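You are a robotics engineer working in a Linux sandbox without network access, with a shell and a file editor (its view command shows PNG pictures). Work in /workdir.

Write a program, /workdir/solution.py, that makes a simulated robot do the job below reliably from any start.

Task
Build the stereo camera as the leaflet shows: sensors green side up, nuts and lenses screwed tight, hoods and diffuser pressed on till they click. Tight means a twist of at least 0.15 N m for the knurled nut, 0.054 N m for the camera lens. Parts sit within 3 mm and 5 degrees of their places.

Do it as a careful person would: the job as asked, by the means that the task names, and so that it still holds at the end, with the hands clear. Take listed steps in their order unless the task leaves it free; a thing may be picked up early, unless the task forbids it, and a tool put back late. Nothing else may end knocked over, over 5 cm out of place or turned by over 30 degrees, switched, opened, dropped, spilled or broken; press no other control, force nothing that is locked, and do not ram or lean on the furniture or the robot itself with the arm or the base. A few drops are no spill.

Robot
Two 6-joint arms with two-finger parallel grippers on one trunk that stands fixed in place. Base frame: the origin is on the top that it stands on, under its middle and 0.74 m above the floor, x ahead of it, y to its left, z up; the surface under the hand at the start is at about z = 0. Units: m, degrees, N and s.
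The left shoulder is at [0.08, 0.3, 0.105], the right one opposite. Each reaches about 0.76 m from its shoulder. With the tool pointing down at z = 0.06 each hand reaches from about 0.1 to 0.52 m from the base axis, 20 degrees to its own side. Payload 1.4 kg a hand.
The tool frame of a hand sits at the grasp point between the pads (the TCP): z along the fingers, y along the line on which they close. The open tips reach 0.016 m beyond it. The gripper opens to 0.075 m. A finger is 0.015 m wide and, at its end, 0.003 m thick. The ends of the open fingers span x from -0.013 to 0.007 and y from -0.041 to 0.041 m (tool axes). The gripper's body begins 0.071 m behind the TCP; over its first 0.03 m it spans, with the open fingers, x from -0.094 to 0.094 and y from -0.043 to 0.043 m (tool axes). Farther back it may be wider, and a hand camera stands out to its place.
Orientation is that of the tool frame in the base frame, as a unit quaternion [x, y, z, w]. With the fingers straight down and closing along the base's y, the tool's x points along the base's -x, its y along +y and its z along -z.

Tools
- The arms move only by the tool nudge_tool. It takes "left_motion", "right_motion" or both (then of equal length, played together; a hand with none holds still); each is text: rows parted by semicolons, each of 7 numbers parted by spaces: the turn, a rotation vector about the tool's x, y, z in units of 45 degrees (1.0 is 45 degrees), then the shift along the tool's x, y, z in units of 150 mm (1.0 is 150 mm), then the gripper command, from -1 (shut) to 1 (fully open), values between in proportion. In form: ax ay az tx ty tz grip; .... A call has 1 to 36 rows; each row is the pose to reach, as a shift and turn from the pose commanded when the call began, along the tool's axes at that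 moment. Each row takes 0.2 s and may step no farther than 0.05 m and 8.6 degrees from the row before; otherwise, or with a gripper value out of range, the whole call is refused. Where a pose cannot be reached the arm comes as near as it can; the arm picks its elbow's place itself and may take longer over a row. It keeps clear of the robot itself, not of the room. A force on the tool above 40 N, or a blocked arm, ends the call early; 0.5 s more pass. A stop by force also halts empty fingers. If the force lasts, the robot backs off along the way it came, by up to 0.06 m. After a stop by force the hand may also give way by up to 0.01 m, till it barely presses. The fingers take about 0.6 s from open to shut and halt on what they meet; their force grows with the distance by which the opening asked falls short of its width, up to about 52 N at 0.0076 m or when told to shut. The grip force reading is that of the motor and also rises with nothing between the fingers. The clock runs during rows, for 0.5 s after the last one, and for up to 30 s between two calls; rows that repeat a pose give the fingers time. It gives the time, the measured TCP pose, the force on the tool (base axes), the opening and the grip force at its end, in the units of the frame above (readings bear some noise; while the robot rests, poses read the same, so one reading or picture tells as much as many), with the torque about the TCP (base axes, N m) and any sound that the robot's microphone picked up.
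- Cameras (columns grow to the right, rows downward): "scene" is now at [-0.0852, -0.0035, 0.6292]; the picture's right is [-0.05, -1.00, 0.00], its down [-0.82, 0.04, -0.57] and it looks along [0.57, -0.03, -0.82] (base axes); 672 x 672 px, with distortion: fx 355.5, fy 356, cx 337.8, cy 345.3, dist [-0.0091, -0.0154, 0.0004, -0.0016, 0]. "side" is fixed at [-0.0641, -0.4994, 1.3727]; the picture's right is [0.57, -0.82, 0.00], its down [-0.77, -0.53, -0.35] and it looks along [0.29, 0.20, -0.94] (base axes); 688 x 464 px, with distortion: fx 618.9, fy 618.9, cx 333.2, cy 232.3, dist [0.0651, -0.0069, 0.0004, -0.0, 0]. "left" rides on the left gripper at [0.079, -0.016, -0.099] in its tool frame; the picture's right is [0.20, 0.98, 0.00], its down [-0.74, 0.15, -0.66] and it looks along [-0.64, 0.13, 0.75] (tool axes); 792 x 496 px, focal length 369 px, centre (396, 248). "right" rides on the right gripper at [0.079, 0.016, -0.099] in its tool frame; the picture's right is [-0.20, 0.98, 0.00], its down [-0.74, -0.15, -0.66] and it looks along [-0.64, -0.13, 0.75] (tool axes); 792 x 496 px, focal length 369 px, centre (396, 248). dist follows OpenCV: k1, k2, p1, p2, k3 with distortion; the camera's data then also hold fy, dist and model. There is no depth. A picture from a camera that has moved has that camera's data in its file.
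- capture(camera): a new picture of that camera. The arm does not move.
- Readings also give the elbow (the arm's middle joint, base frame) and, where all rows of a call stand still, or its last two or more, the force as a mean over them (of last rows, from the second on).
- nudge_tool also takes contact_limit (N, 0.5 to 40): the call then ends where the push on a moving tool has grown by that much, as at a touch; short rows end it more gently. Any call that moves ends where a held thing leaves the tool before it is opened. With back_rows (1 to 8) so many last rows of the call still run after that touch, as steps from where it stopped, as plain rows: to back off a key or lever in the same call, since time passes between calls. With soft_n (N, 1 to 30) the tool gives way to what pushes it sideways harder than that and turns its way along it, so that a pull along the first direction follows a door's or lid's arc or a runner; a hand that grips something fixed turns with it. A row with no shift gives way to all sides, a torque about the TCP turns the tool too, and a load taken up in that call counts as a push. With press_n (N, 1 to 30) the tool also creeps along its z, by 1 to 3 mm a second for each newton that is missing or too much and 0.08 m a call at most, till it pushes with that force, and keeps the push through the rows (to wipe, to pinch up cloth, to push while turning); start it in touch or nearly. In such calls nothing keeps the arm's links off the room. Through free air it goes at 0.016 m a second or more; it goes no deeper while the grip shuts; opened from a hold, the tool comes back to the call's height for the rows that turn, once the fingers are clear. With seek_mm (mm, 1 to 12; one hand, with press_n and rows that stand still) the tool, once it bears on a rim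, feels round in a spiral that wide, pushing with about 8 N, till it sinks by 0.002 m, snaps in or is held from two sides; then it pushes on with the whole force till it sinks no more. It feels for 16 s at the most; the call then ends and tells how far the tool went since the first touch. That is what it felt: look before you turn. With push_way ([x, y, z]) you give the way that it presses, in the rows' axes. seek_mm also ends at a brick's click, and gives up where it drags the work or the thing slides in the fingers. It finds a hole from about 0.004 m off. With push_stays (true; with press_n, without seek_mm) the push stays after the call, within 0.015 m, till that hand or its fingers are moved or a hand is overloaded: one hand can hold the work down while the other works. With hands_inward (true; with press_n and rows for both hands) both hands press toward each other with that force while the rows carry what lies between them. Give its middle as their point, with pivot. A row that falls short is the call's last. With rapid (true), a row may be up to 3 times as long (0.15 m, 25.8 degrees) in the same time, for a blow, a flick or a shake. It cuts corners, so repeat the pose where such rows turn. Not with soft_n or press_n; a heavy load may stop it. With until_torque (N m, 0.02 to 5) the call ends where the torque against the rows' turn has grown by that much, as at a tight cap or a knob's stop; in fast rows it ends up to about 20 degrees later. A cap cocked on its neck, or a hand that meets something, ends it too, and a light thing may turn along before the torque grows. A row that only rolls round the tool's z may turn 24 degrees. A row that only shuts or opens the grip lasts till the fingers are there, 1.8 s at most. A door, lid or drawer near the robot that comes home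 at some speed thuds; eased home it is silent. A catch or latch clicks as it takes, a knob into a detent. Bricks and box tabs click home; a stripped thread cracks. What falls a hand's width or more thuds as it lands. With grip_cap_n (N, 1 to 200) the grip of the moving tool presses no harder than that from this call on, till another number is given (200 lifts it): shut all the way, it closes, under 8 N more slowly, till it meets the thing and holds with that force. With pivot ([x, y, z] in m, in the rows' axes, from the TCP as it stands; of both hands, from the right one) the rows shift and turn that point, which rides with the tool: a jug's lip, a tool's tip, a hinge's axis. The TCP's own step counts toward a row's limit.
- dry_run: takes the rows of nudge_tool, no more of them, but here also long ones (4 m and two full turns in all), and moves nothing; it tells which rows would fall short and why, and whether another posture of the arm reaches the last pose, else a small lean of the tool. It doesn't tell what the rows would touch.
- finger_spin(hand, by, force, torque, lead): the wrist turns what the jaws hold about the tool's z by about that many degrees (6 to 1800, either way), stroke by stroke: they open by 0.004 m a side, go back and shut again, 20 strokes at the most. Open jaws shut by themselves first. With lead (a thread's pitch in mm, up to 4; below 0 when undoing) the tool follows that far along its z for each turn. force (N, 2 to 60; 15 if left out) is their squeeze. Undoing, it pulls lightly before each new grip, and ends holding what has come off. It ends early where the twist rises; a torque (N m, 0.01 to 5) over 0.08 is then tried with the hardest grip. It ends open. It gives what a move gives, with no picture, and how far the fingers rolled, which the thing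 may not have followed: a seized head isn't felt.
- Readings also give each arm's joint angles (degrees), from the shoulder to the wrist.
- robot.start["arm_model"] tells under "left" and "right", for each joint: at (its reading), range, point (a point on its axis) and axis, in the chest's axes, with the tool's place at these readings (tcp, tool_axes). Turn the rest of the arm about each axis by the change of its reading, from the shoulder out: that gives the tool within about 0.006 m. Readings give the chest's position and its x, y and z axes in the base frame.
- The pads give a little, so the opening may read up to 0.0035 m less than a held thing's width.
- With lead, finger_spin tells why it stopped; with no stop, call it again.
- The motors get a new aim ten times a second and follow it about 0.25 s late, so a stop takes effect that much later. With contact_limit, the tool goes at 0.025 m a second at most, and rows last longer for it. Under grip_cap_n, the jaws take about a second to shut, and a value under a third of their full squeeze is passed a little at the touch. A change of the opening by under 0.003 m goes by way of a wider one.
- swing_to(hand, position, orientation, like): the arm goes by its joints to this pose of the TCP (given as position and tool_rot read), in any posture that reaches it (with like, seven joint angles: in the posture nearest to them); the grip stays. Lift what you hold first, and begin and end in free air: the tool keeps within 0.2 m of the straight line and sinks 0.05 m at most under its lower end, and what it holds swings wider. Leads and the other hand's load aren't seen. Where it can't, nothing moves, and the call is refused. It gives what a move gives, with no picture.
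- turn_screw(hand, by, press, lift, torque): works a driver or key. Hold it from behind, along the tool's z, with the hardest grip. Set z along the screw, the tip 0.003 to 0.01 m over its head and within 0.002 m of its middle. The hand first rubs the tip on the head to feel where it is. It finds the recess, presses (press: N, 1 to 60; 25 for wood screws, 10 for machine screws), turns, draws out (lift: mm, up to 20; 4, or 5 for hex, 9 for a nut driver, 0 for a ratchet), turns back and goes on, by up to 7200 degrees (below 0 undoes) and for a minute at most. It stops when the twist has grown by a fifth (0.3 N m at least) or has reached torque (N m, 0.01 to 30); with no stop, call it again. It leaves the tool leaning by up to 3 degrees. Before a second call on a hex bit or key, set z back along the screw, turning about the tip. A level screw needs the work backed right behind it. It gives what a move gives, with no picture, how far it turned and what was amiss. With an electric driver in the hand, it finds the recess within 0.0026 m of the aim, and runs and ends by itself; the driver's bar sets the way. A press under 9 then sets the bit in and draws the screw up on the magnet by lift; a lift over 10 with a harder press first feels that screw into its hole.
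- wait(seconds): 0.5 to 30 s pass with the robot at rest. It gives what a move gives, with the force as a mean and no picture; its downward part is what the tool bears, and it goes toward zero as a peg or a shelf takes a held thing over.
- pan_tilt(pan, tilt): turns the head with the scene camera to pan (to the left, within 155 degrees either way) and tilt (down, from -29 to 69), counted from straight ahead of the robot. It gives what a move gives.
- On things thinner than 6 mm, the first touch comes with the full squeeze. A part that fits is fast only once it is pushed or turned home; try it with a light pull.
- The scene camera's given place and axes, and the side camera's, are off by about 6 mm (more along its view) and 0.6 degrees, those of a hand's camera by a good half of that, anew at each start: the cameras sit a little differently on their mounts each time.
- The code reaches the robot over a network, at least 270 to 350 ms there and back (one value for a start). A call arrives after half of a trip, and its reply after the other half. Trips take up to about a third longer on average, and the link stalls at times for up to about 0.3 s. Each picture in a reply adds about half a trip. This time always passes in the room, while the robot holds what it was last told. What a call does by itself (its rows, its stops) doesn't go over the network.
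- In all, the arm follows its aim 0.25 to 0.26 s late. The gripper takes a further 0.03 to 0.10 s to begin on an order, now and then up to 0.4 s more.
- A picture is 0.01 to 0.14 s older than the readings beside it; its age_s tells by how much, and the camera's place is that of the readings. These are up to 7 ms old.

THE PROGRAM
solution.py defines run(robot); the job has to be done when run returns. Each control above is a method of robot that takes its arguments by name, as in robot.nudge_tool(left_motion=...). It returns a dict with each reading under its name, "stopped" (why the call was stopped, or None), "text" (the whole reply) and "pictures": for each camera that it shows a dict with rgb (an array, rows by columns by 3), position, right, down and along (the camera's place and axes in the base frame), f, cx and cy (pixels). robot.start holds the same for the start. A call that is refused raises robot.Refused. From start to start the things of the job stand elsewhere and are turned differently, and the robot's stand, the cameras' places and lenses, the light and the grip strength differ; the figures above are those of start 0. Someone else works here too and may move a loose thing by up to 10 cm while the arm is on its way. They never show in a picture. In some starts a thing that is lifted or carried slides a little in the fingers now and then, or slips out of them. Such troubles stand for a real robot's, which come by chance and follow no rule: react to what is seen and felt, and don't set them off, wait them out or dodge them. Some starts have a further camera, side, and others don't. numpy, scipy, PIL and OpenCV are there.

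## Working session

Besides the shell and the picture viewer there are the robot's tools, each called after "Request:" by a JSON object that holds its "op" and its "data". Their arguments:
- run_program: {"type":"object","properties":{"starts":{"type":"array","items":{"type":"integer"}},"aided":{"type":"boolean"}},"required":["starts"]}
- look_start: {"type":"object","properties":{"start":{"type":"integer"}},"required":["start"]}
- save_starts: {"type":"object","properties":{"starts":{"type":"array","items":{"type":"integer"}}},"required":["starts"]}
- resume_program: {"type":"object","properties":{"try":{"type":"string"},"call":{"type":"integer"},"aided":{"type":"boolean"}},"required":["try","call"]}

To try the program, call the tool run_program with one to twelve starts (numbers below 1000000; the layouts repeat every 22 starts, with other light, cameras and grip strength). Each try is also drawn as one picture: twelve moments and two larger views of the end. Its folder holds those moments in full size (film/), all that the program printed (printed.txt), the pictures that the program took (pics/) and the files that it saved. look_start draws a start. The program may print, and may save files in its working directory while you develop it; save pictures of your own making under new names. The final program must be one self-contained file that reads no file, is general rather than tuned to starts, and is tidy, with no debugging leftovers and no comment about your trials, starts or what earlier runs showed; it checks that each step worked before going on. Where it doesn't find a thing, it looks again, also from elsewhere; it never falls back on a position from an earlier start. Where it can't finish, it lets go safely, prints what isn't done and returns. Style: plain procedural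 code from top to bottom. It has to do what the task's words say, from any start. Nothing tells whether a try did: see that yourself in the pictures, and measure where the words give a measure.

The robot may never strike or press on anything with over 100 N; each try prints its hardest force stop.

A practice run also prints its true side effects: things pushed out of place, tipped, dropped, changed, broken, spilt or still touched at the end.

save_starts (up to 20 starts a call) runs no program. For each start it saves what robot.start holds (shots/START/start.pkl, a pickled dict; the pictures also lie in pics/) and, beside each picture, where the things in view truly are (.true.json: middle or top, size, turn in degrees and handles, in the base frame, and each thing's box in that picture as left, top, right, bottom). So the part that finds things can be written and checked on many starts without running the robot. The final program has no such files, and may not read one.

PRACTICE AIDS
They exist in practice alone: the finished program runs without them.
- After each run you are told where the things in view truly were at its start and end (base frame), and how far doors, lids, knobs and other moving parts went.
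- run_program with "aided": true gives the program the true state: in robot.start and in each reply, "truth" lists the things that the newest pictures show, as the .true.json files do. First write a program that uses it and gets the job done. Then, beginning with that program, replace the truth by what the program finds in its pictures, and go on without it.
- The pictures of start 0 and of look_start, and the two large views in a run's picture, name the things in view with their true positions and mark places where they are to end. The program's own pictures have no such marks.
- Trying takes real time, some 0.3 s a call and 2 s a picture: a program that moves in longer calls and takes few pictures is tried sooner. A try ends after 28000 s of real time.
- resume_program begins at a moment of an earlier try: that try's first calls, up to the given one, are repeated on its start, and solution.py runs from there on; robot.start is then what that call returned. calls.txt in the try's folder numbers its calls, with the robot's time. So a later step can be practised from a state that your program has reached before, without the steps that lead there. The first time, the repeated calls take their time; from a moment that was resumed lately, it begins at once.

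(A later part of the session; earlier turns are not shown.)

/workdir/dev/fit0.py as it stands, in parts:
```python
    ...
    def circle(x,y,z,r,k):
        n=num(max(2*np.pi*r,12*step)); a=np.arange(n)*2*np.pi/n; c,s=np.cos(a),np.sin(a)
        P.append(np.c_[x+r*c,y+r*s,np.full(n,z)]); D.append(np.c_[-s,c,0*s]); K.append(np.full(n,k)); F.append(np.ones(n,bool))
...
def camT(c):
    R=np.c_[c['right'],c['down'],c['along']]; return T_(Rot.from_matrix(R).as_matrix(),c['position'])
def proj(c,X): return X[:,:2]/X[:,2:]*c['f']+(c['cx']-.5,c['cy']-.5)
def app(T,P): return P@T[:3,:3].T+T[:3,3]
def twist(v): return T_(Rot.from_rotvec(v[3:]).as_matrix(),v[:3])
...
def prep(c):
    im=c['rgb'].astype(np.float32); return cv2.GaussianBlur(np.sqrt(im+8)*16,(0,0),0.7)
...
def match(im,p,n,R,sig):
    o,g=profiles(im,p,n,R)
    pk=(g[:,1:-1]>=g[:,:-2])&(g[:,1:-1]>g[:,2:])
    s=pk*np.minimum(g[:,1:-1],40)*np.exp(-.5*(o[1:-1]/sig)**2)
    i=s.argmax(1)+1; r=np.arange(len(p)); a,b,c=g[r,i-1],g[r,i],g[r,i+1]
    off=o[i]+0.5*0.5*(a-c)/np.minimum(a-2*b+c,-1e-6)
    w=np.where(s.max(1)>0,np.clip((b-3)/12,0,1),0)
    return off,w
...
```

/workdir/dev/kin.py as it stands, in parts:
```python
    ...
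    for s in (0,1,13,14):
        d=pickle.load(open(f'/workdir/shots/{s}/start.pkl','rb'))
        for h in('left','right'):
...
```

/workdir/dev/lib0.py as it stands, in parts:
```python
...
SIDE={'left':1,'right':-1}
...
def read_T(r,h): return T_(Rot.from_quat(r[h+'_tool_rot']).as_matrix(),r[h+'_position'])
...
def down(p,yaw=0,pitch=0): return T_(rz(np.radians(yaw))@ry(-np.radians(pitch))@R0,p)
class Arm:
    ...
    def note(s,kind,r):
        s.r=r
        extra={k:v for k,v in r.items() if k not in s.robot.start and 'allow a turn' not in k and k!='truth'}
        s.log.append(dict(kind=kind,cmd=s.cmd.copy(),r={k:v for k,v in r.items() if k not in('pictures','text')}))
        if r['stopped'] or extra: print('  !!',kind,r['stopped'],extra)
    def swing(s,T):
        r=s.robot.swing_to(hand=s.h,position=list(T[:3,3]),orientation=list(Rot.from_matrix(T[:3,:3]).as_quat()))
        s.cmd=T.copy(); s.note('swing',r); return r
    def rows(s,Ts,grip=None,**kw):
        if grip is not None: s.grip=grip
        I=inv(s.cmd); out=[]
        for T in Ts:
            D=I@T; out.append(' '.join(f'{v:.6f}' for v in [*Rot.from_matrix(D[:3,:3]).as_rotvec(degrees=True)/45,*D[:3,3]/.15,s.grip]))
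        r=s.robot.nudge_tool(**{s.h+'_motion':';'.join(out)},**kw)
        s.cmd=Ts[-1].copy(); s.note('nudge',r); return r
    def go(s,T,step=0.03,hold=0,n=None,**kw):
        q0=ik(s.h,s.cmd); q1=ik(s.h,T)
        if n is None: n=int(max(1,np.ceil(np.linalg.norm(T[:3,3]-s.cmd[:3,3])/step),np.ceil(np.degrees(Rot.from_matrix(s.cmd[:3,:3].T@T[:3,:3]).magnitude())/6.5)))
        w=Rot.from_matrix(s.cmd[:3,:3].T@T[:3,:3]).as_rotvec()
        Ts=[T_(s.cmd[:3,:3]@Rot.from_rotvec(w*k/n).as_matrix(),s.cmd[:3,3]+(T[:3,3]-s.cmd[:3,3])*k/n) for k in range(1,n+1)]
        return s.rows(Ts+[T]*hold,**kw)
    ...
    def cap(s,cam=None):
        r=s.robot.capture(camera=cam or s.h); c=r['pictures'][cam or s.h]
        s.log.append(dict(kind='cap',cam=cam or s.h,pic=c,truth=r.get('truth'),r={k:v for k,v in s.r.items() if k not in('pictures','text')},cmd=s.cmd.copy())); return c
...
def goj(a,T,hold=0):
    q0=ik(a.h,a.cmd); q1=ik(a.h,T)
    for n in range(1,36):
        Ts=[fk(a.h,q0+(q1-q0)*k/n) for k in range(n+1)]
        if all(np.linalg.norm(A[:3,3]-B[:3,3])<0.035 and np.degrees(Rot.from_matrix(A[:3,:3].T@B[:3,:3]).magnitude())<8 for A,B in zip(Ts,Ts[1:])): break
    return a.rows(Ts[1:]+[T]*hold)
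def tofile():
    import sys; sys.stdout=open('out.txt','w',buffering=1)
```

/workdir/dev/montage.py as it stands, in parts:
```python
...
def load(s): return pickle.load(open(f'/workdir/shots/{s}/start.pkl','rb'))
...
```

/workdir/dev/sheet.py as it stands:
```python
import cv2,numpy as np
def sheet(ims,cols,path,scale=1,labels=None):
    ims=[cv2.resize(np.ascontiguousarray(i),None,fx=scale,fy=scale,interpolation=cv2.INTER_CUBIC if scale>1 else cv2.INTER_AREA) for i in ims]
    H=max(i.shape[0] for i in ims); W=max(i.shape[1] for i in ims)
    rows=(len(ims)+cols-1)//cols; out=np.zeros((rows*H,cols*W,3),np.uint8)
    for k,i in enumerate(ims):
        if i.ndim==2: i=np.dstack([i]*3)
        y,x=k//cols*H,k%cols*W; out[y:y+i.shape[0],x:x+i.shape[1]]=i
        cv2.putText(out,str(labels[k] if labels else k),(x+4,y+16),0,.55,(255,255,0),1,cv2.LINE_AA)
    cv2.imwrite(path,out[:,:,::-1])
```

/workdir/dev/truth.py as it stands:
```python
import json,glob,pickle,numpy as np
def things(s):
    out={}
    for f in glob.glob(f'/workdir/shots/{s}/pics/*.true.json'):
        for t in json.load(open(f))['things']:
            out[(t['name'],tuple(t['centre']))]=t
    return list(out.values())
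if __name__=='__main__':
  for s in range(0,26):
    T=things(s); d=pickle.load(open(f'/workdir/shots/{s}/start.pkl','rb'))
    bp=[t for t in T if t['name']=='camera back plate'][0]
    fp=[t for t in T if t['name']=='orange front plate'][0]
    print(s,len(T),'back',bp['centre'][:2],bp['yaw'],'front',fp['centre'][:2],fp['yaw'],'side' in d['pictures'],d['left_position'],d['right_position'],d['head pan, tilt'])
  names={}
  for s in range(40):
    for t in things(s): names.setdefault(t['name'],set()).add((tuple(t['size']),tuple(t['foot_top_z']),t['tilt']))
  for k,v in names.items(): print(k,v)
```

View /workdir/view/a.png

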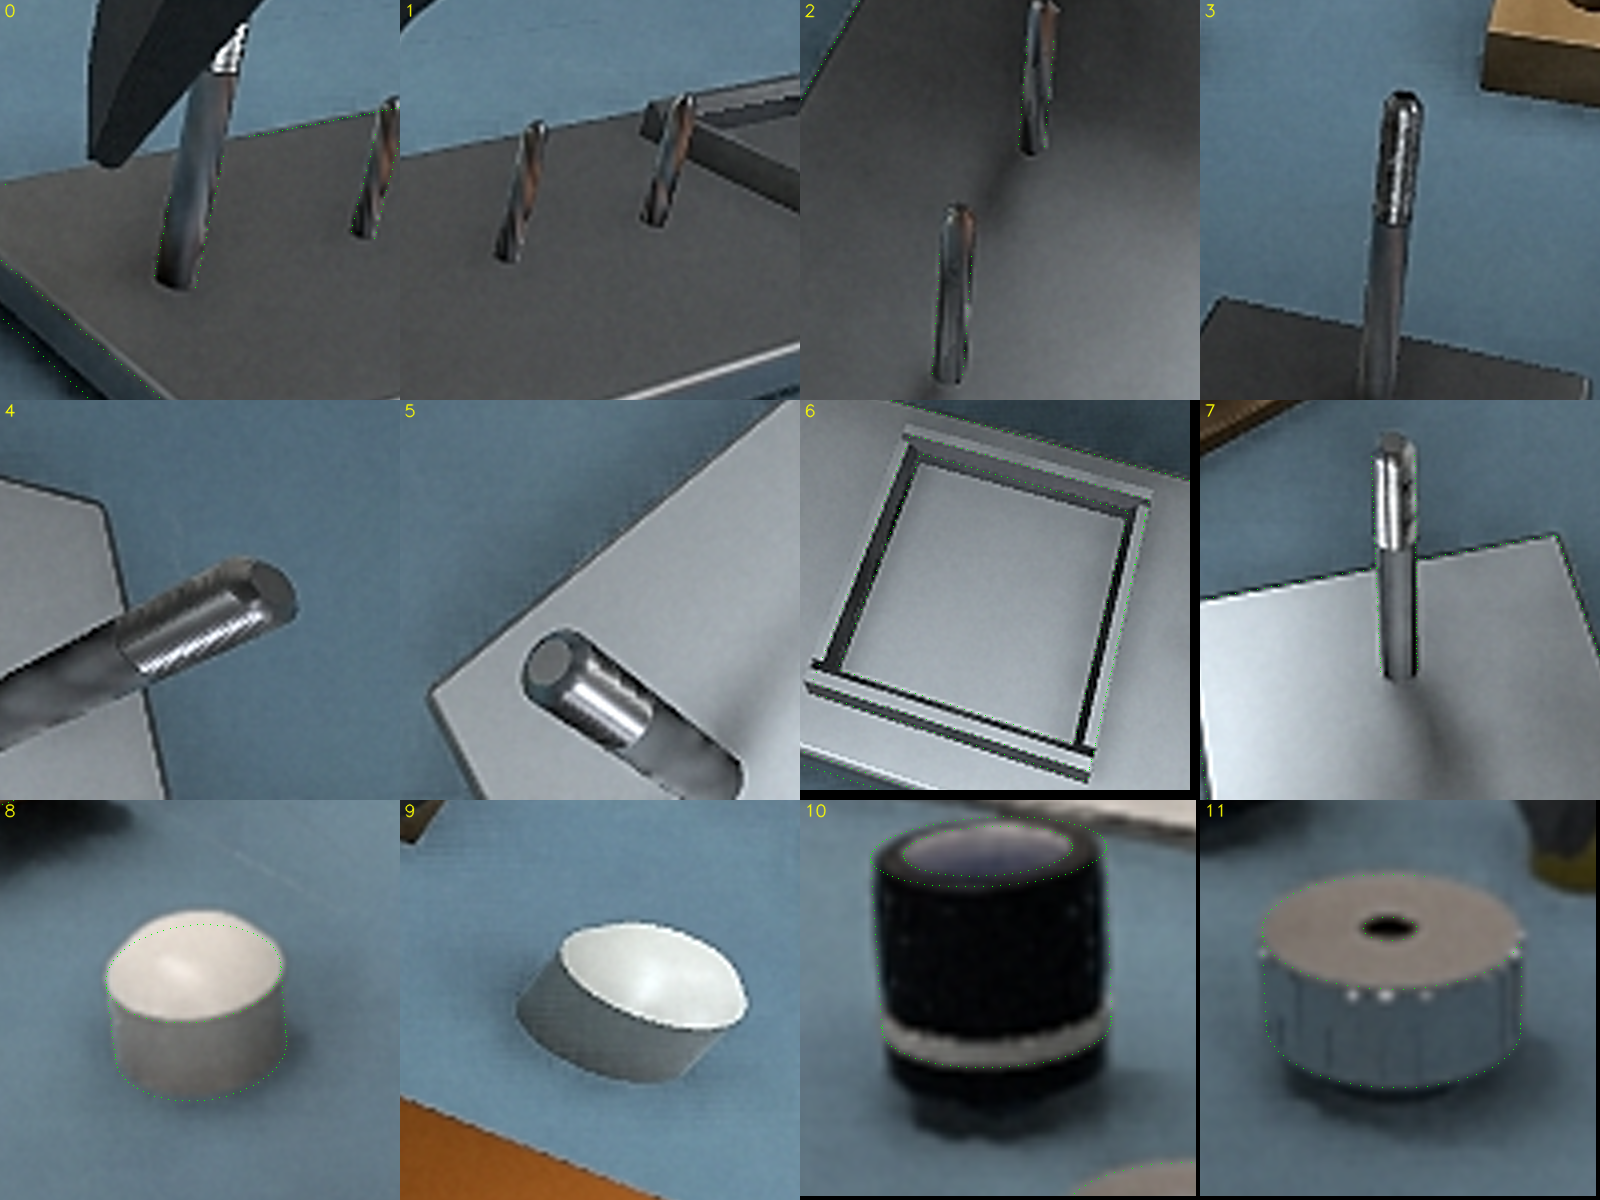

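```bash
cd /workdir; cat > dev/e3.py <<'E'
from ba0 import *
C,objs,g=pickle.load(open('/workdir/dev/ba1.pkl','rb'))
def grav(h,q):
    T,P,A=fk(h,q,True); m=[(1,(P[1]+P[2])/2,1.3),(2,(P[2]+P[3])/2,1.0),(3,P[3]*.5+P[4]*.5,.45),(4,P[4],.35),(5,P[4]+T[:3,:3]@[0.01,0,.07],.7)]
    return np.array([sum(A[j]@np.cross(c-P[j],[0,0,-9.81*w]) for k,c,w in m if k>=j) for j in range(6)])
for h in SIDE:
    E=[e for i,e in enumerate(C) if e['cam']==h and i not in(19,4)]
    M=np.mean([inv(read_T(e['r'],h))@camT(e['pic']) for e in E],0); M[:3,:3]=Rot.from_matrix(M[:3,:3]).as_matrix(); print(M)
    Q=[]
    for e in E:
        T=camT(e['pic'])@inv(M); T[:3,3]=e['r'][h+'_position']; Q.append(ik(h,T))
    TA=[grav(h,q) for q in Q]
    def res(x,mode):
        out=[]
        for e,q,t in zip(E,Q,TA):
            dq=x[:6].copy()
            if mode>0: dq[1:5]+=x[12:16]*t[1:5]
            if mode>1: dq+=x[16:22]*(q-np.mean(Q,0))
            T=fk(h,q+dq); Tt=e['C']@inv(M@twist(x[6:12])); 
            if mode>2: T=twist(x[22:28])@T
            out.append(np.r_[(Tt[:3,3]-T[:3,3])*1000,Rot.from_matrix(Tt[:3,:3]@T[:3,:3].T).as_rotvec(degrees=True)*3])
        return np.r_[np.ravel(out),x[:6]/.1,x[6:9]/.01,x[9:12]/.02,x[12:]/.05]
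    for mode in(0,1,2,3):
        r=least_squares(res,np.zeros(28),args=(mode,)); x=r.x; R=r.fun[:-28].reshape(-1,6)/[1,1,1,3,3,3]
        print(h,mode,'rms',R.std(0).round(2),'dq',np.degrees(x[:6]).round(2),'cam',(x[6:9]*1000).round(1),np.degrees(x[9:12]).round(2),'comp',np.degrees(x[12:16]).round(2),x[16:22].round(3),x[22:].round(4))
        if mode==1 and h=='left':
            for e,q,t,rr in zip(E,Q,TA,R): print('   ',np.degrees(q).round(0),t.round(2),rr.round(2))
E
time python3 dev/e3.py
```

```text
[[ 0.2027 -0.7383 -0.6433  0.0786]
 [ 0.9792  0.153   0.133  -0.0163]
 [ 0.0002 -0.6569  0.754  -0.0993]
 [ 0.      0.      0.      1.    ]]
left 0 rms [1.19 2.78 1.96 0.29 0.28 0.12] dq [-0.79 -1.35  2.32 -2.91  0.65  1.83] cam [ 1.2  3.2 -1.5] [-0.25  0.38  0.35] comp [0. 0. 0. 0.] [0. 0. 0. 0. 0. 0.] [0. 0. 0. 0. 0. 0.]
left 1 rms [1.37 2.79 0.76 0.31 0.22 0.11] dq [-0.91 -3.24  4.04 -2.51  0.88  1.82] cam [1.5 1.  0.9] [-0.12  0.27  0.01] comp [ 0.2  -0.38  0.94  2.25] [0. 0. 0. 0. 0. 0.] [0. 0. 0. 0. 0. 0.]
    [ 10.  22.   7. -29.  -0.  -0.] [ 0.    7.77  4.73 -0.06  0.   -0.  ] [-1.32  2.5  -0.39  0.27 -0.18  0.04]
    [  9.   0.  30. -51. -22. -45.] [0.   5.25 5.18 0.44 0.13 0.  ] [-0.92  4.34  0.47  0.03 -0.14  0.03]
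    [  2.  -0.  32. -32.  -0.  -0.] [ 0.    4.59  4.65 -0.06  0.   -0.  ] [-1.08  1.57  0.62 -0.44  0.18  0.16]
    [  1. -24.  48. -45. -22. -45.] [0.   2.   5.31 0.45 0.13 0.  ] [-2.21  1.04  1.63 -0.02  0.29 -0.06]
    [ 47. -32.  56. -45. -22. -44.] [0.   1.   5.33 0.46 0.12 0.  ] [-5.64  4.98  2.02 -0.68  0.23 -0.02]
    [-27.  12.  19. -31.  -0.  -0.] [ 0.    6.32  4.67 -0.06  0.   -0.  ] [-0.83 -2.27 -0.68 -0.14  0.02  0.12]
    [-28.  -8.  37. -40. -28. -66.] [0.   3.89 5.05 0.26 0.16 0.  ] [-0.97 -2.08  0.15 -0.06 -0.03  0.13]
    [-48.   8.  25. -34.  -0.  -0.] [ 0.    5.75  4.61 -0.06  0.   -0.  ] [-2.2  -5.47 -0.71  0.07  0.15  0.14]
    [-50. -14.  44. -51. -22. -45.] [0.   3.23 5.22 0.46 0.12 0.  ] [-2.68 -5.23 -0.01  0.35 -0.11  0.03]
    [  1.  22.  -0. -41.  -1.  -2.] [ 0.    8.34  5.33  0.42  0.   -0.  ] [-0.18  3.1  -0.1   0.24 -0.08 -0.05]
    [ -5.  23.  -3. -45.  -2.  -4.] [0.   8.63 5.45 0.54 0.01 0.  ] [-0.2   3.79 -0.71  0.33 -0.19  0.16]
    [-23.  32. -17. -15.  -0.  23.] [ 0.    9.22  4.89 -0.06  0.03 -0.  ] [-1.01  0.46  0.1  -0.43 -0.34  0.01]
    [-25.  26.  -7. -19.   0. -34.] [ 0.    8.42  4.86 -0.06 -0.04 -0.  ] [-1.86  0.81 -0.33 -0.11 -0.22  0.16]
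    [-42.  35. -21. -14.   0. -48.] [ 0.    9.55  4.91 -0.04 -0.05  0.  ] [-2.57 -0.72 -0.22  0.12 -0.66  0.12]
    [-38.  20.   1. -21.   0. -82.] [ 0.    7.66  4.89 -0.02 -0.07 -0.  ] [-2.14 -1.75 -0.94  0.13 -0.28 -0.13]
    [ -8.  18.   4. -21.   0.  67.] [ 0.    7.38  4.88 -0.03  0.06  0.  ] [ 0.26  0.31  0.35 -0.43 -0.33 -0.1 ]
    [-24.  23. -19. -24.   1.   4.] [ 0.    8.52  5.28  0.4  -0.01 -0.  ] [-0.35 -0.05 -0.01 -0.01 -0.2   0.1 ]
    [-15.   7.  22. -67.  10.  12.] [ 0.    6.54  5.61  0.82 -0.05  0.  ] [ 1.06 -0.77 -0.56  0.58 -0.08 -0.11]
    [-29.  16.   6. -37. -25. -57.] [ 0.    7.48  5.23  0.33  0.15 -0.  ] [-1.44 -2.22 -1.08 -0.24 -0.39 -0.11]
    [-17.  22.  -6. -16.  -0.  47.] [ 0.    7.93  4.9  -0.04  0.05 -0.  ] [-0.66 -1.24 -0.2  -0.35 -0.22 -0.15]
left 2 rms [1.04 1.38 0.69 0.25 0.19 0.48] dq [-0.76 -3.33  4.74 -2.65  0.93  1.55] cam [0.4 0.6 0.2] [-0.03  0.35 -0.11] comp [ 0.22 -0.52  0.95 -0.25] [ 0.021 -0.015 -0.008 -0.004 -0.006 -0.003] [0. 0. 0. 0. 0. 0.]
left 3 rms [0.38 0.68 0.24 0.16 0.11 0.11] dq [-0.31 -2.1   0.91 -1.97  0.7   1.31] cam [0.4 0.5 0.8] [0.05 0.22 0.1 ] comp [ 0.32 -0.22  0.53  0.02] [ 0.    -0.035  0.003  0.003 -0.006 -0.001] [-0.0084  0.     -0.0021  0.0012 -0.005   0.0012]
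[[-0.2026 -0.7388 -0.6427  0.0785]
 [ 0.9793 -0.1525 -0.1334  0.0162]
 [ 0.0005 -0.6564  0.7544 -0.0993]
 [ 0.      0.      0.      1.    ]]
right 0 rms [0.62 0.76 1.05 0.31 0.16 0.12] dq [ 0.05  0.13  0.15 -0.29  0.2   0.69] cam [ 1.7  0.3 -4.9] [-0.25 -0.27 -0.38] comp [0. 0. 0. 0.] [0. 0. 0. 0. 0. 0.] [0. 0. 0. 0. 0. 0.]
right 1 rms [0.5  0.68 0.67 0.25 0.15 0.1 ] dq [ 0.16 -1.35  0.63 -0.5  -0.07  0.58] cam [ 1.1 -0.2 -3. ] [ 0.17 -0.12 -0.18] comp [ 0.1  -0.02  0.33  0.49] [0. 0. 0. 0. 0. 0.] [0. 0. 0. 0. 0. 0.]
right 2 rms [0.48 0.49 0.65 0.23 0.13 0.09] dq [-0.02 -1.44  0.55  0.29  0.04  0.76] cam [ 1.9 -1.6 -1.2] [-0.25 -0.14 -0.24] comp [ 0.12 -0.09  0.32  0.16] [ 0.007 -0.002  0.001 -0.005 -0.014  0.006] [0. 0. 0. 0. 0. 0.]
right 3 rms [0.52 0.46 0.5  0.13 0.08 0.09] dq [-0.13  0.12 -0.18 -0.3   0.31  0.81] cam [ 1.5 -0.1 -1.8] [-0.02 -0.12 -0.22] comp [0.05 0.06 0.22 0.1 ] [ 0.003  0.001  0.    -0.001 -0.012  0.003] [-0.0008 -0.0002  0.0007  0.0029 -0.0128 -0.0008]
real	0m2.041s
user	0m2.118s
sys	0m0.073s
```

```bash
cd /workdir; sed -i "s/and 'allow a turn' not in k and k!='truth'/and 'allow a turn' not in k and k!='truth' and 'mean force' not in k/" dev/lib0.py; cat > solution.py <<'E'
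import sys; sys.path.insert(0,'/workdir/dev')
from lib0 import *
def run(robot):
    tofile()
    A={h:Arm(robot,h) for h in SIDE}
    for h in SIDE:
        a=A[h]; a.swing(down([0.2,0.15*SIDE[h],0.10],-90*SIDE[h]))
        for g in (1,0.5,0,-0.5,-1):
            a.rows([a.cmd]*2,grip=g); a.cap(); print(h,g,a.r[h+'_opening'],a.r[h+'_grip_force'],a.r['time'])
        a.rows([a.cmd],grip=1)
        if h=='left': a.swing(down([0.25,0.3,0.12]))
    a=A['right']; rng=np.random.default_rng(1)
    for i in range(9):
        p=np.array([rng.uniform(.2,.33),rng.uniform(-.3,-.1),0.115]); yaw=rng.uniform(-30,90)
        goj(a,down(p,yaw)); goal=p-[0,0,.012]; 
        def rep(tag): print(tag,'t',a.r['time'],np.round((np.array(a.r['right_position'])-goal)*1000,1),np.round(Rot.from_matrix(read_T(a.r,'right')[:3,:3]@down(p,yaw)[:3,:3].T).as_rotvec(degrees=True),1),'cmd',np.round((a.cmd[:3,3]-goal)*1000,1),a.r['right_ft_force'])
        a.go(down(goal,yaw),n=2); rep('--arrive')
        for k in range(4):
            T=a.cmd.copy(); T[:3,3]+=(goal-a.r['right_position'])*(1,1,0.7)[i%3]
            if i%3==1:
                U=T.copy(); U[2,3]+=0.004; a.rows([U,T])
            else: a.rows([T])
            rep('  fix%d'%(i%3))
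        for k in range(3):
            goal=goal-[0,0,.004]; T=a.cmd.copy(); T[2,3]-=.004; a.go(T,n=2); rep('  down')
    pickle.dump({h:a.log for h,a in A.items()},open('log.pkl','wb'))
E
```

```text
(no output)
```

Request:
{"op": "run_program", "data": {"starts": [18]}}

```text
start 18: the program ran to its end; ended at 135 s after 106 calls; force stops 0; side effects: none; picture: runs/006_start18/film.png
truly, at the start (base frame, m): camera back plate middle [0.335, 0.114, 0.027], turned -90.0 degrees; sensor board middle [0.51, 0.379, 0.004], turned -65.0 degrees; light filter middle [0.431, 0.418, 0.016], turned -118.0 degrees; lens holder middle [0.438, 0.522, 0.012], turned 93.0 degrees; brass spacer middle [0.105, 0.12, 0.015], turned 105.0 degrees; sensor board middle [0.433, 0.095, 0.004], turned -73.0 degrees; light filter middle [0.396, 0.353, 0.016], turned -118.0 degrees; lens holder middle [0.279, 0.271, 0.012], turned 8.0 degrees; brass spacer middle [0.145, -0.003, 0.015], turned -102.0 degrees; blue projector middle [0.41, 0.246, 0.023], turned -33.0 degrees; orange front plate middle [0.253, 0.111, 0.019], turned -92.0 degrees; knurled nut middle [0.27, -0.167, 0.008], turned -113.0 degrees; camera lens middle [0.463, 0.004, 0.017], turned 5.0 degrees; lens hood middle [0.466, -0.24, 0.018], turned 44.0 degrees; knurled nut middle [0.117, -0.066, 0.008], turned -125.0 degrees; camera lens middle [0.283, -0.23, 0.017], turned 15.0 degrees
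truly, at the end (base frame, m): camera back plate middle [0.335, 0.114, 0.027], turned -90.0 degrees; sensor board middle [0.51, 0.379, 0.004], turned -65.0 degrees; light filter middle [0.431, 0.418, 0.016], turned -118.0 degrees; lens holder middle [0.438, 0.522, 0.012], turned 93.0 degrees; brass spacer middle [0.105, 0.12, 0.015], turned 105.0 degrees; sensor board middle [0.433, 0.095, 0.004], turned -73.0 degrees; light filter middle [0.396, 0.353, 0.016], turned -118.0 degrees; lens holder middle [0.279, 0.271, 0.012], turned 8.0 degrees; brass spacer middle [0.145, -0.003, 0.015], turned -102.0 degrees; blue projector middle [0.41, 0.246, 0.023], turned -33.0 degrees; orange front plate middle [0.253, 0.111, 0.019], turned -92.0 degrees; knurled nut middle [0.27, -0.167, 0.008], turned -113.0 degrees; camera lens middle [0.463, 0.004, 0.017], turned 5.0 degrees; lens hood middle [0.466, -0.24, 0.018], turned 44.0 degrees; knurled nut middle [0.117, -0.066, 0.008], turned -125.0 degrees; camera lens middle [0.283, -0.23, 0.017], turned 15.0 degrees
```

```bash
cd /workdir; head -58 runs/006_start18/out.txt | cut -c1-90; python3 - <<'E'
import sys,pickle; sys.path.insert(0,'/workdir/dev')
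from sheet import *
L=pickle.load(open('/workdir/runs/006_start18/log.pkl','rb'))
C=[e for h in L for e in L[h] if e['kind']=='cap']
ims=[]
for i in (0,4,5,9):
    im=(255*(C[i]['pic']['rgb']/255.)**0.5).astype(np.uint8)
    for x in range(0,792,100): im[::4,x]=(255,255,0)
    for y in range(0,496,100): im[y,::4]=(255,255,0)
    ims.append(im)
sheet(ims,2,'/workdir/view/a.png',1)
E
```

```text
left 1 0.075 0.1 2.9
left 0.5 0.056 0.0 5.0
left 0 0.038 0.0 6.9
left -0.5 0.019 0.1 8.9
left -1 0.0 43.2 10.9
right 1 0.075 0.1 17.8
right 0.5 0.056 0.1 19.8
right 0 0.038 0.1 21.9
right -0.5 0.019 0.1 24.0
right -1 0.0 44.1 26.1
--arrive t 33.1 [0.3 1.6 1.3] [ 0.3 -0.2  0.4] cmd [0. 0. 0.] [0.0, 0.4, 0.3]
  fix0 t 34.3 [-0.5 -0.2 -0.3] [0.  0.1 0.3] cmd [-0.3 -1.6 -1.3] [1.4, 1.3, -0.3]
  fix0 t 35.4 [-0.7 -0.1 -0.4] [0.  0.1 0.3] cmd [ 0.3 -1.4 -1. ] [0.5, 1.4, 0.1]
  fix0 t 36.4 [-0.7 -0.1 -0.4] [0.  0.1 0.3] cmd [ 1.  -1.3 -0.6] [1.1, 0.4, 0.2]
  fix0 t 37.5 [-0.2 -0.7 -0.4] [0.  0.1 0.2] cmd [ 1.7 -1.2 -0.2] [-1.0, -0.8, -0.5]
  down t 38.8 [1.7 0.3 2.2] [ 0.2 -0.1  0.1] cmd [ 1.7 -1.2 -0.2] [0.0, 0.1, 0.4]
  down t 40.1 [ 0.8 -0.7  1.1] [ 0.1 -0.   0.1] cmd [ 1.7 -1.2 -0.2] [0.1, 0.9, 0.3]
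  down t 41.4 [ 0.9 -1.   1.5] [ 0.2 -0.1  0.1] cmd [ 1.7 -1.2 -0.2] [0.7, -0.5, -0.4]
--arrive t 44.5 [0.9 1.6 1.1] [-0.2 -0.4 -0.1] cmd [0. 0. 0.] [1.8, -0.1, -0.3]
  fix1 t 45.9 [-0.2 -1.6 -0.8] [-0.2 -0.  -0.1] cmd [-0.9 -1.6 -1.1] [0.1, 0.8, 0.3]
  fix1 t 47.1 [-0.5 -0.7 -0.3] [-0.2 -0.   0.1] cmd [-0.7 -0.1 -0.3] [0.4, 0.9, 1.0]
  fix1 t 48.5 [-0.2 -0.1  0.4] [-0.2 -0.   0.1] cmd [-0.1  0.6  0. ] [-1.2, -0.1, 0.3]
  fix1 t 49.8 [0.3 0.5 1.5] [-0.2 -0.2  0.1] cmd [ 0.1  0.7 -0.4] [-0.2, -1.2, 0.1]
  down t 51.0 [0.8 0.2 2.9] [-0.1 -0.2  0. ] cmd [ 0.1  0.7 -0.4] [-0.2, -0.6, 1.1]
  down t 52.3 [1.  0.4 2.7] [-0.1 -0.4  0. ] cmd [ 0.1  0.7 -0.4] [0.9, -0.2, 1.5]
  down t 53.6 [0.4 0.5 2. ] [-0.1 -0.2  0. ] cmd [ 0.1  0.7 -0.4] [-0.4, 0.7, 0.2]
--arrive t 56.2 [0.3 0.3 0.8] [-0.3  0.3 -0.4] cmd [0. 0. 0.] [0.2, 0.6, -0.2]
  fix2 t 57.3 [ 0.2  0.3 -0.2] [-0.3  0.3 -0.4] cmd [-0.2 -0.2 -0.6] [0.0, 0.9, -0.6]
  fix2 t 58.4 [ 0.1  0.7 -0.2] [-0.3  0.3 -0.3] cmd [-0.3 -0.4 -0.4] [1.3, -0.4, 0.1]
  fix2 t 59.5 [ 0.1  0.5 -0.2] [-0.3  0.3 -0.3] cmd [-0.4 -0.8 -0.3] [0.7, 0.2, -0.4]
  fix2 t 60.6 [-0.  -0.5 -0.4] [-0.3  0.4 -0.3] cmd [-0.5 -1.1 -0.1] [0.6, 1.1, 0.2]
  down t 61.9 [-0.7 -0.  -0.3] [-0.3  0.4 -0.3] cmd [-0.5 -1.1 -0.1] [0.8, 0.3, 0.4]
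  down t 63.2 [-0.6 -0.   0. ] [-0.3  0.3 -0.3] cmd [-0.5 -1.1 -0.1] [0.4, -0.3, -0.2]
  down t 64.6 [-0.8 -0.3  0.3] [-0.3  0.1 -0.3] cmd [-0.5 -1.1 -0.1] [0.9, -0.6, 1.3]
--arrive t 67.6 [-0.5  1.   1.5] [0.1 0.  0.2] cmd [0. 0. 0.] [0.2, 0.1, 0.3]
  fix0 t 68.7 [-0.4 -0.1 -0.3] [-0.1  0.2  0.2] cmd [ 0.5 -1.  -1.5] [0.2, 0.2, 0.1]
  fix0 t 69.8 [-0.4 -0.1 -0.3] [-0.1  0.2  0.1] cmd [ 0.9 -0.9 -1.2] [0.0, 1.1, 0.9]
  fix0 t 70.9 [-0.5 -0.1 -0.4] [-0.1  0.2  0.1] cmd [ 1.2 -0.8 -0.9] [-0.1, 0.1, -0.5]
  fix0 t 72.0 [-0.4 -0.1 -0.3] [-0.1  0.2  0.1] cmd [ 1.7 -0.7 -0.5] [-0.8, 0.4, 0.0]
  down t 73.3 [1.3 1.  0.7] [ 0.3 -0.2  0.1] cmd [ 1.7 -0.7 -0.5] [-0.2, 0.5, 0.3]
  down t 74.5 [ 1.6 -0.1  0.7] [ 0.1 -0.1  0.1] cmd [ 1.7 -0.7 -0.5] [0.0, -0.6, 0.7]
  down t 75.9 [ 1.4 -0.2  0.3] [ 0.1 -0.1  0.1] cmd [ 1.7 -0.7 -0.5] [0.2, -0.2, 0.3]
--arrive t 78.9 [0.3 1.5 1.8] [ 0.2 -0.2  0.3] cmd [0. 0. 0.] [0.5, 0.7, 1.0]
  fix1 t 80.3 [-0.2 -0.1 -1.3] [ 0.1 -0.1 -0.1] cmd [-0.3 -1.5 -1.8] [-0.6, 0.4, 1.7]
  fix1 t 81.5 [-0.3 -1.5 -0.7] [-0.   0.1 -0.1] cmd [-0.2 -1.4 -0.5] [0.7, -0.6, -0.6]
  fix1 t 82.9 [ 0.2 -0.4  1.4] [0.1 0.  0. ] cmd [0.1 0.1 0.2] [-1.0, -0.1, 0.0]
  fix1 t 84.2 [0.5 0.  0.9] [ 0.1 -0.1  0. ] cmd [-0.1  0.4 -1.2] [0.7, -0.3, -0.1]
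  down t 85.5 [0.3 0.6 0.3] [ 0.2 -0.2 -0.1] cmd [-0.1  0.4 -1.2] [-0.5, -0.6, 0.1]
  down t 86.8 [-0.3  0.5  0. ] [ 0.1 -0.1 -0.1] cmd [-0.1  0.4 -1.2] [0.6, 0.6, 0.2]
  down t 88.1 [0.2 0.4 1.1] [ 0.1 -0.2 -0.1] cmd [-0.1  0.4 -1.2] [0.0, -0.4, -0.1]
--arrive t 91.4 [-0.8  2.7 -1.1] [-0.2  0.1  0. ] cmd [0. 0. 0.] [0.3, 1.3, -0.2]
  fix2 t 92.4 [-0.4  0.4 -1. ] [-0.2  0.1  0. ] cmd [ 0.5 -1.9  0.8] [0.5, 0.7, -0.5]
  fix2 t 93.6 [-0.1 -0.  -0.5] [-0.4  0.1  0. ] cmd [ 0.8 -2.2  1.5] [-0.9, 0.3, 0.8]
  fix2 t 94.7 [ 0.4 -0.8  0.3] [-0.3 -0.1  0. ] cmd [ 0.8 -2.2  1.8] [0.1, 0.0, -1.0]
  fix2 t 95.9 [ 0.5 -0.8  0.3] [-0.3 -0.1  0. ] cmd [ 0.5 -1.6  1.6] [-0.3, -0.2, 0.3]
  down t 97.2 [ 1.1 -0.3  2.2] [-0.2 -0.1  0.2] cmd [ 0.5 -1.6  1.6] [0.0, -0.8, 0.6]
  down t 98.6 [ 0.  -0.5  1.5] [-0.3 -0.1  0.2] cmd [ 0.5 -1.6  1.6] [0.0, 0.5, 0.4]
  down t 99.8 [-0.6 -0.7  2.2] [-0.3 -0.1  0.2] cmd [ 0.5 -1.6  1.6] [0.0, -0.6, 0.6]
```

View /workdir/view/a.png

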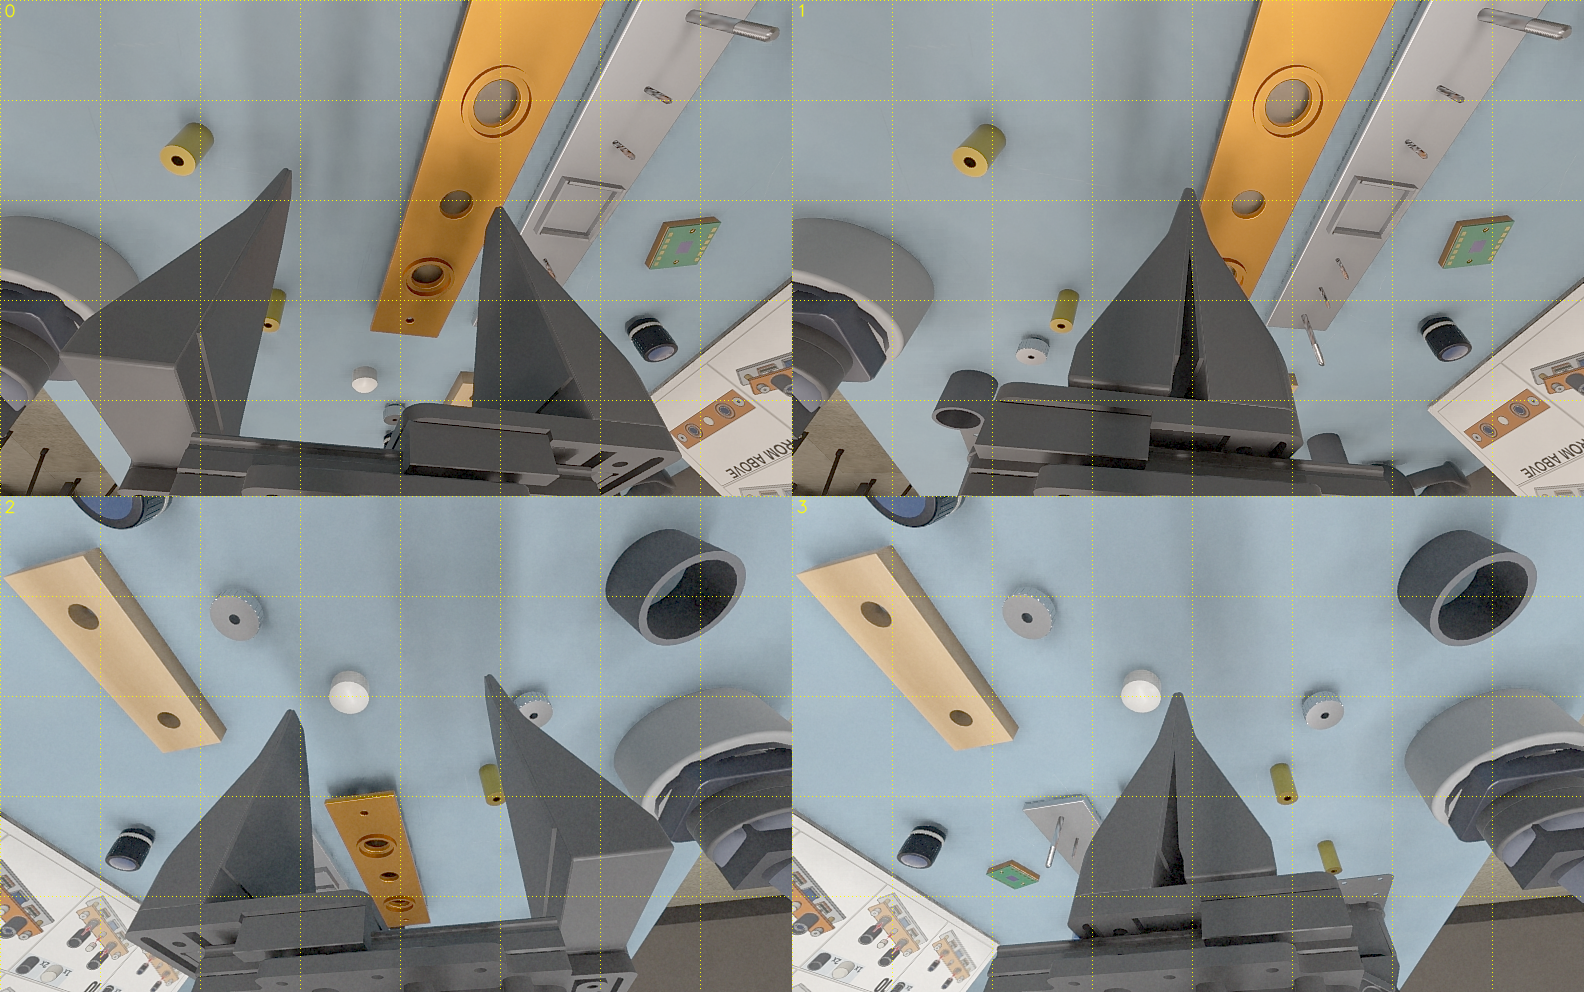

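```bash
cd /workdir; python3 - <<'E'
import sys,pickle; sys.path.insert(0,'/workdir/dev')
from sheet import *
L=pickle.load(open('/workdir/runs/006_start18/log.pkl','rb'))
C=[e for h in L for e in L[h] if e['kind']=='cap']
ims=[];lab=[]
for i,x0,y0 in ((0,200,160),(0,460,190),(2,280,170),(2,410,180),(4,345,175),(3,345,175)):
    im=(255*(C[i]['pic']['rgb']/255.)**0.5).astype(np.uint8)[y0:y0+110,x0:x0+110]
    im=cv2.resize(im,None,fx=5,fy=5,interpolation=cv2.INTER_CUBIC)
    for k in range(0,550,100): im[::6,k]=(255,255,0); im[k,::6]=(255,255,0)
    ims.append(im); lab.append(f'{i} {x0},{y0}')
sheet(ims,3,'/workdir/view/a.png',1,lab)
E
```

```text
(no output)
```

View /workdir/view/a.png

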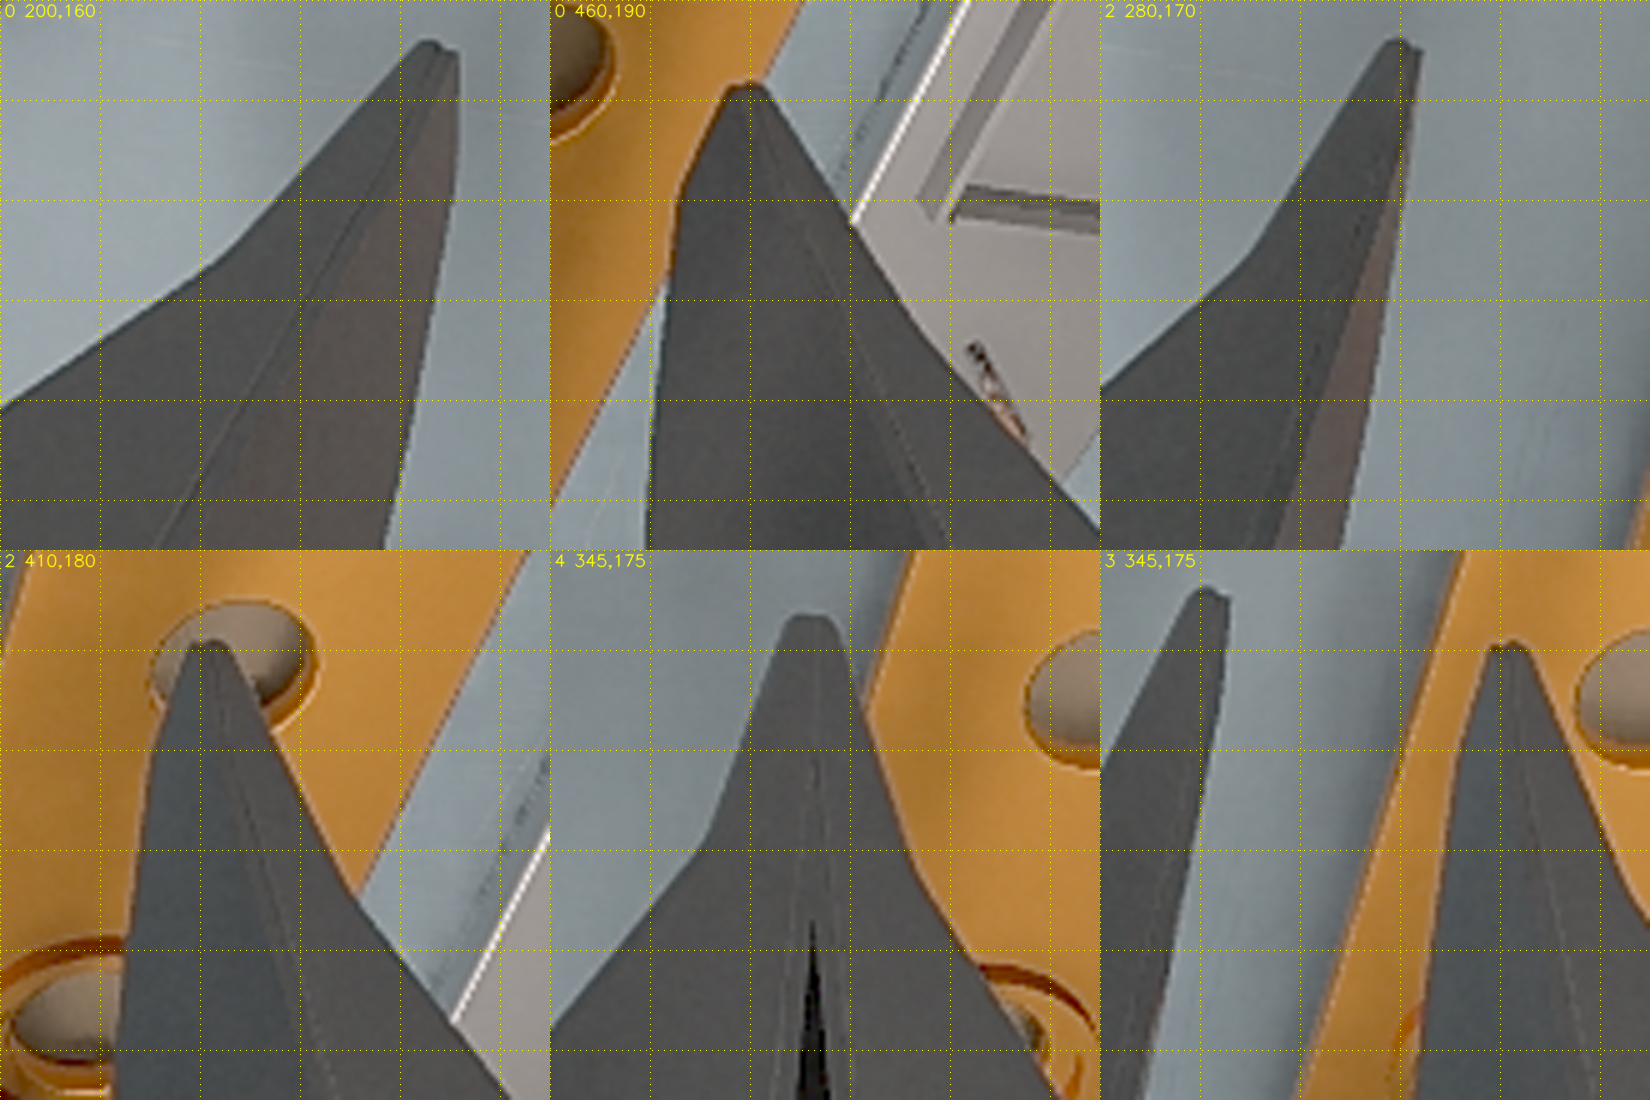

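```bash
cd /workdir; cat > dev/e4.py <<'E'
from ba0 import *
L=pickle.load(open('/workdir/runs/006_start18/log.pkl','rb'))
C=[e for h in L for e in L[h] if e['kind']=='cap']
obs=[(e['pic'],e['cam'],e['r'][e['cam']+'_opening'],('x',e['cam']),inv(read_T(e['r'],e['cam']))@camT(e['pic'])) for e in C]
for s in range(40):
    d=pickle.load(open(f'/workdir/shots/{s}/start.pkl','rb'))
    for h in SIDE: obs.append((d['pictures'][h],h,0.075,(s,h),inv(read_T(d,h))@camT(d['pictures'][h])))
M={h:np.mean([o[4] for o in obs if o[1]==h],0) for h in SIDE}
for h in M: M[h][:3,:3]=Rot.from_matrix(M[h][:3,:3]).as_matrix(); print(M[h].round(5))
c=C[0]['pic']; Mi=inv(M['left'])
def P3(v,s,op): return np.array([[v[0],s*(v[1]+op/2),v[2]]])
pts={'O0':[(-1,.075,284,168.6),(1,.075,502.4,207)],'O1':[(-1,.075,245,211.6),(1,.075,534.4,257.6),(-1,0,376,234.6),(1,0,419.4,240)],'O2':[(-1,.075,98,308),(1,.075,638,370),(-1,0,285,340)],
'B0':[(-1,.075,291.6,170.6),(1,.075,496,207.6)],'B1':[(-1,.075,291,198),(1,.075,486,229)],'B2':[(-1,.075,250,380),(1,.075,474,404)]}
V=[]
for k,l in pts.items():
    r=least_squares(lambda v:np.concatenate([proj(c,app(Mi,P3(v,s,op)))[0]+.5-(u,w) for s,op,u,w in l]),[0,0,0.]); print(k,(r.x*1000).round(1),np.abs(r.fun).max().round(1)); V.append(r.x)
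V=np.array(V); segs=[(0,1,10),(1,2,30),(3,4,6),(4,5,30),(0,3,2)]
keys=sorted({o[3] for o in obs},key=str); X={k:np.zeros(6) for k in keys}
def pts_(V,op,h):
    P=[];D=[]
    for s in(-1,1):
        for a,b,n in segs:
            t=((np.arange(n)+.5)/n)[:,None]*.9+.05; A,B=P3(V[a],s,op),P3(V[b],s,op); P.append(A+t*(B-A)); D.append(np.tile(B-A,(n,1)))
    return np.vstack(P),np.vstack(D)
ims=[prep(o[0]) for o in obs]
for R in (16,10,6,4,3,2,2,2):
    N=18+6*len(keys); H=np.zeros((N,N)); b=np.zeros(N); q=[]
    for im,(c,h,op,k,_) in zip(ims,obs):
        if op<.03: continue
        f=lambda V,x:proj(c,app(inv(M[h]@twist(x)),pts_(V,op,h)[0]))
        P,D=pts_(V,op,h); p=f(V,X[k]); t=proj(c,app(inv(M[h]@twist(X[k])),P+D*.01))-p; t/=np.linalg.norm(t,axis=1)[:,None]; n=np.c_[-t[:,1],t[:,0]]
        off,w=match(im,p,n,R,R*.7); w=w**2/(1+(off/(R/4))**2); q.append(np.mean((np.abs(off)<.7)&(w>.05)))
        J=[((f(V+1e-5*np.eye(18)[i].reshape(6,3),X[k])-p)*n).sum(1)/1e-5*(R<8) for i in range(18)]+[((f(V,X[k]+1e-5*np.eye(6)[i])-p)*n).sum(1)/1e-5 for i in range(6)]
        J=np.array(J).T; idx=[*range(18),*range(18+6*keys.index(k),24+6*keys.index(k))]; H[np.ix_(idx,idx)]+=J.T@(J*w[:,None]); b[idx]+=J.T@(w*off)
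    d=np.r_[np.full(18,1/.002),np.tile([1/.002]*3+[1/.004]*3,len(keys))]**2; H+=np.diag(d); b[18:]-=d[18:]*np.concatenate([X[k] for k in keys])
    x=np.linalg.solve(H,b); V=V+x[:18].reshape(6,3)
    for i,k in enumerate(keys): X[k]=X[k]+x[18+6*i:24+6*i]
    print(R,np.mean(q).round(2),np.min(q).round(2))
print((V*1000).round(2)); A=np.array([X[k] for k in keys]); print('mean',A.mean(0)*1000,'std',A.std(0)*1000, 'max',np.abs(A).max(0)*1000); print(X[('x','left')]*1000,X[(13,'left')]*1000,X[(18,'left')]*1000)
E
time python3 dev/e4.py
```

```text
[[ 0.2032 -0.7386 -0.6428  0.0789]
 [ 0.9791  0.153   0.1338 -0.0165]
 [-0.0005 -0.6565  0.7543 -0.0995]
 [ 0.      0.      0.      1.    ]]
[[-0.2029 -0.7387 -0.6428  0.079 ]
 [ 0.9792 -0.1526 -0.1337  0.0164]
 [ 0.0007 -0.6565  0.7543 -0.0995]
 [ 0.      0.      0.      1.    ]]
O0 [ 2.8  6.4 25.7] 0.3
O1 [ 7.3  8.  -9.8] 6.6
O2 [  4.8  27.8 -48.3] 7.4
B0 [ 2.9  3.4 24.7] 0.3
B1 [-8.4  3.1 23.8] 0.9
B2 [-56.4   6.2 -28.4] 0.6
16 0.06 0.0
10 0.29 0.03
6 0.41 0.06
4 0.67 0.08
3 0.74 0.09
2 0.77 0.12
2 0.78 0.13
2 0.79 0.13
[[  6.35   2.7   15.07]
 [  6.52   7.54 -12.58]
 [  6.41  23.47 -50.25]
 [  5.04   0.3   15.51]
 [ -6.63  -0.33  12.81]
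 [-49.33   2.16 -35.04]]
mean [ 0.0401  0.0739  0.075  -0.0188  0.1602  0.0786] std [1.8388 2.1518 3.9043 2.519  2.2303 3.8734] max [ 4.4101  7.1151 10.6915  6.35    6.4563 14.0512]
[ 1.3285  2.7574  1.4672 -0.7702 -4.0356 -1.4755] [ 0.8146  0.0129  0.9301 -1.7662  0.5818  4.9096] [ 0.9206  2.8362  1.46   -0.4556 -1.3222 -2.1336]
real	0m4.694s
user	0m3.818s
sys	0m0.603s
```

```bash
cd /workdir; cat > dev/e5.py <<'E'
from ba0 import *
from truth import things
def ortho(c,xs,ys,z=0):
    X,Y=np.meshgrid(xs,ys,indexing='ij'); P=app(inv(camT(c)),np.c_[X.ravel(),Y.ravel(),np.full(X.size,z)])
    K=np.array([[c['f'],0,c['cx']-.5],[0,c.get('fy',c['f']),c['cy']-.5],[0,0,1]])
    p=cv2.projectPoints(P,np.zeros(3),np.zeros(3),K,np.array(c.get('dist',np.zeros(5))))[0].reshape(*X.shape,2).astype(np.float32)
    return cv2.remap(c['rgb'],p[...,0],p[...,1],cv2.INTER_LINEAR)
ims=[];lab=[]
for s in (0,4,5,6,8,9,12,14,17,19,10,20):
    d=pickle.load(open(f'/workdir/shots/{s}/start.pkl','rb'))
    im=ortho(d['pictures']['side'],np.arange(.9,-.15,-.0025),np.arange(.55,-.75,-.0025),.018)
    for y in(.3,-.3):
        for r,col in((.5,(0,255,0)),(.66,(255,255,0)),(.72,(255,0,0))): cv2.circle(im,(int((.55-y)/.0025),int((.9-.06)/.0025)),int(r/.0025),col,1)
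    ims.append(im); lab.append(s)
sheet(ims,4,'/workdir/view/a.png',1,lab)
E
python3 dev/e5.py
```

```text
(no output)
```

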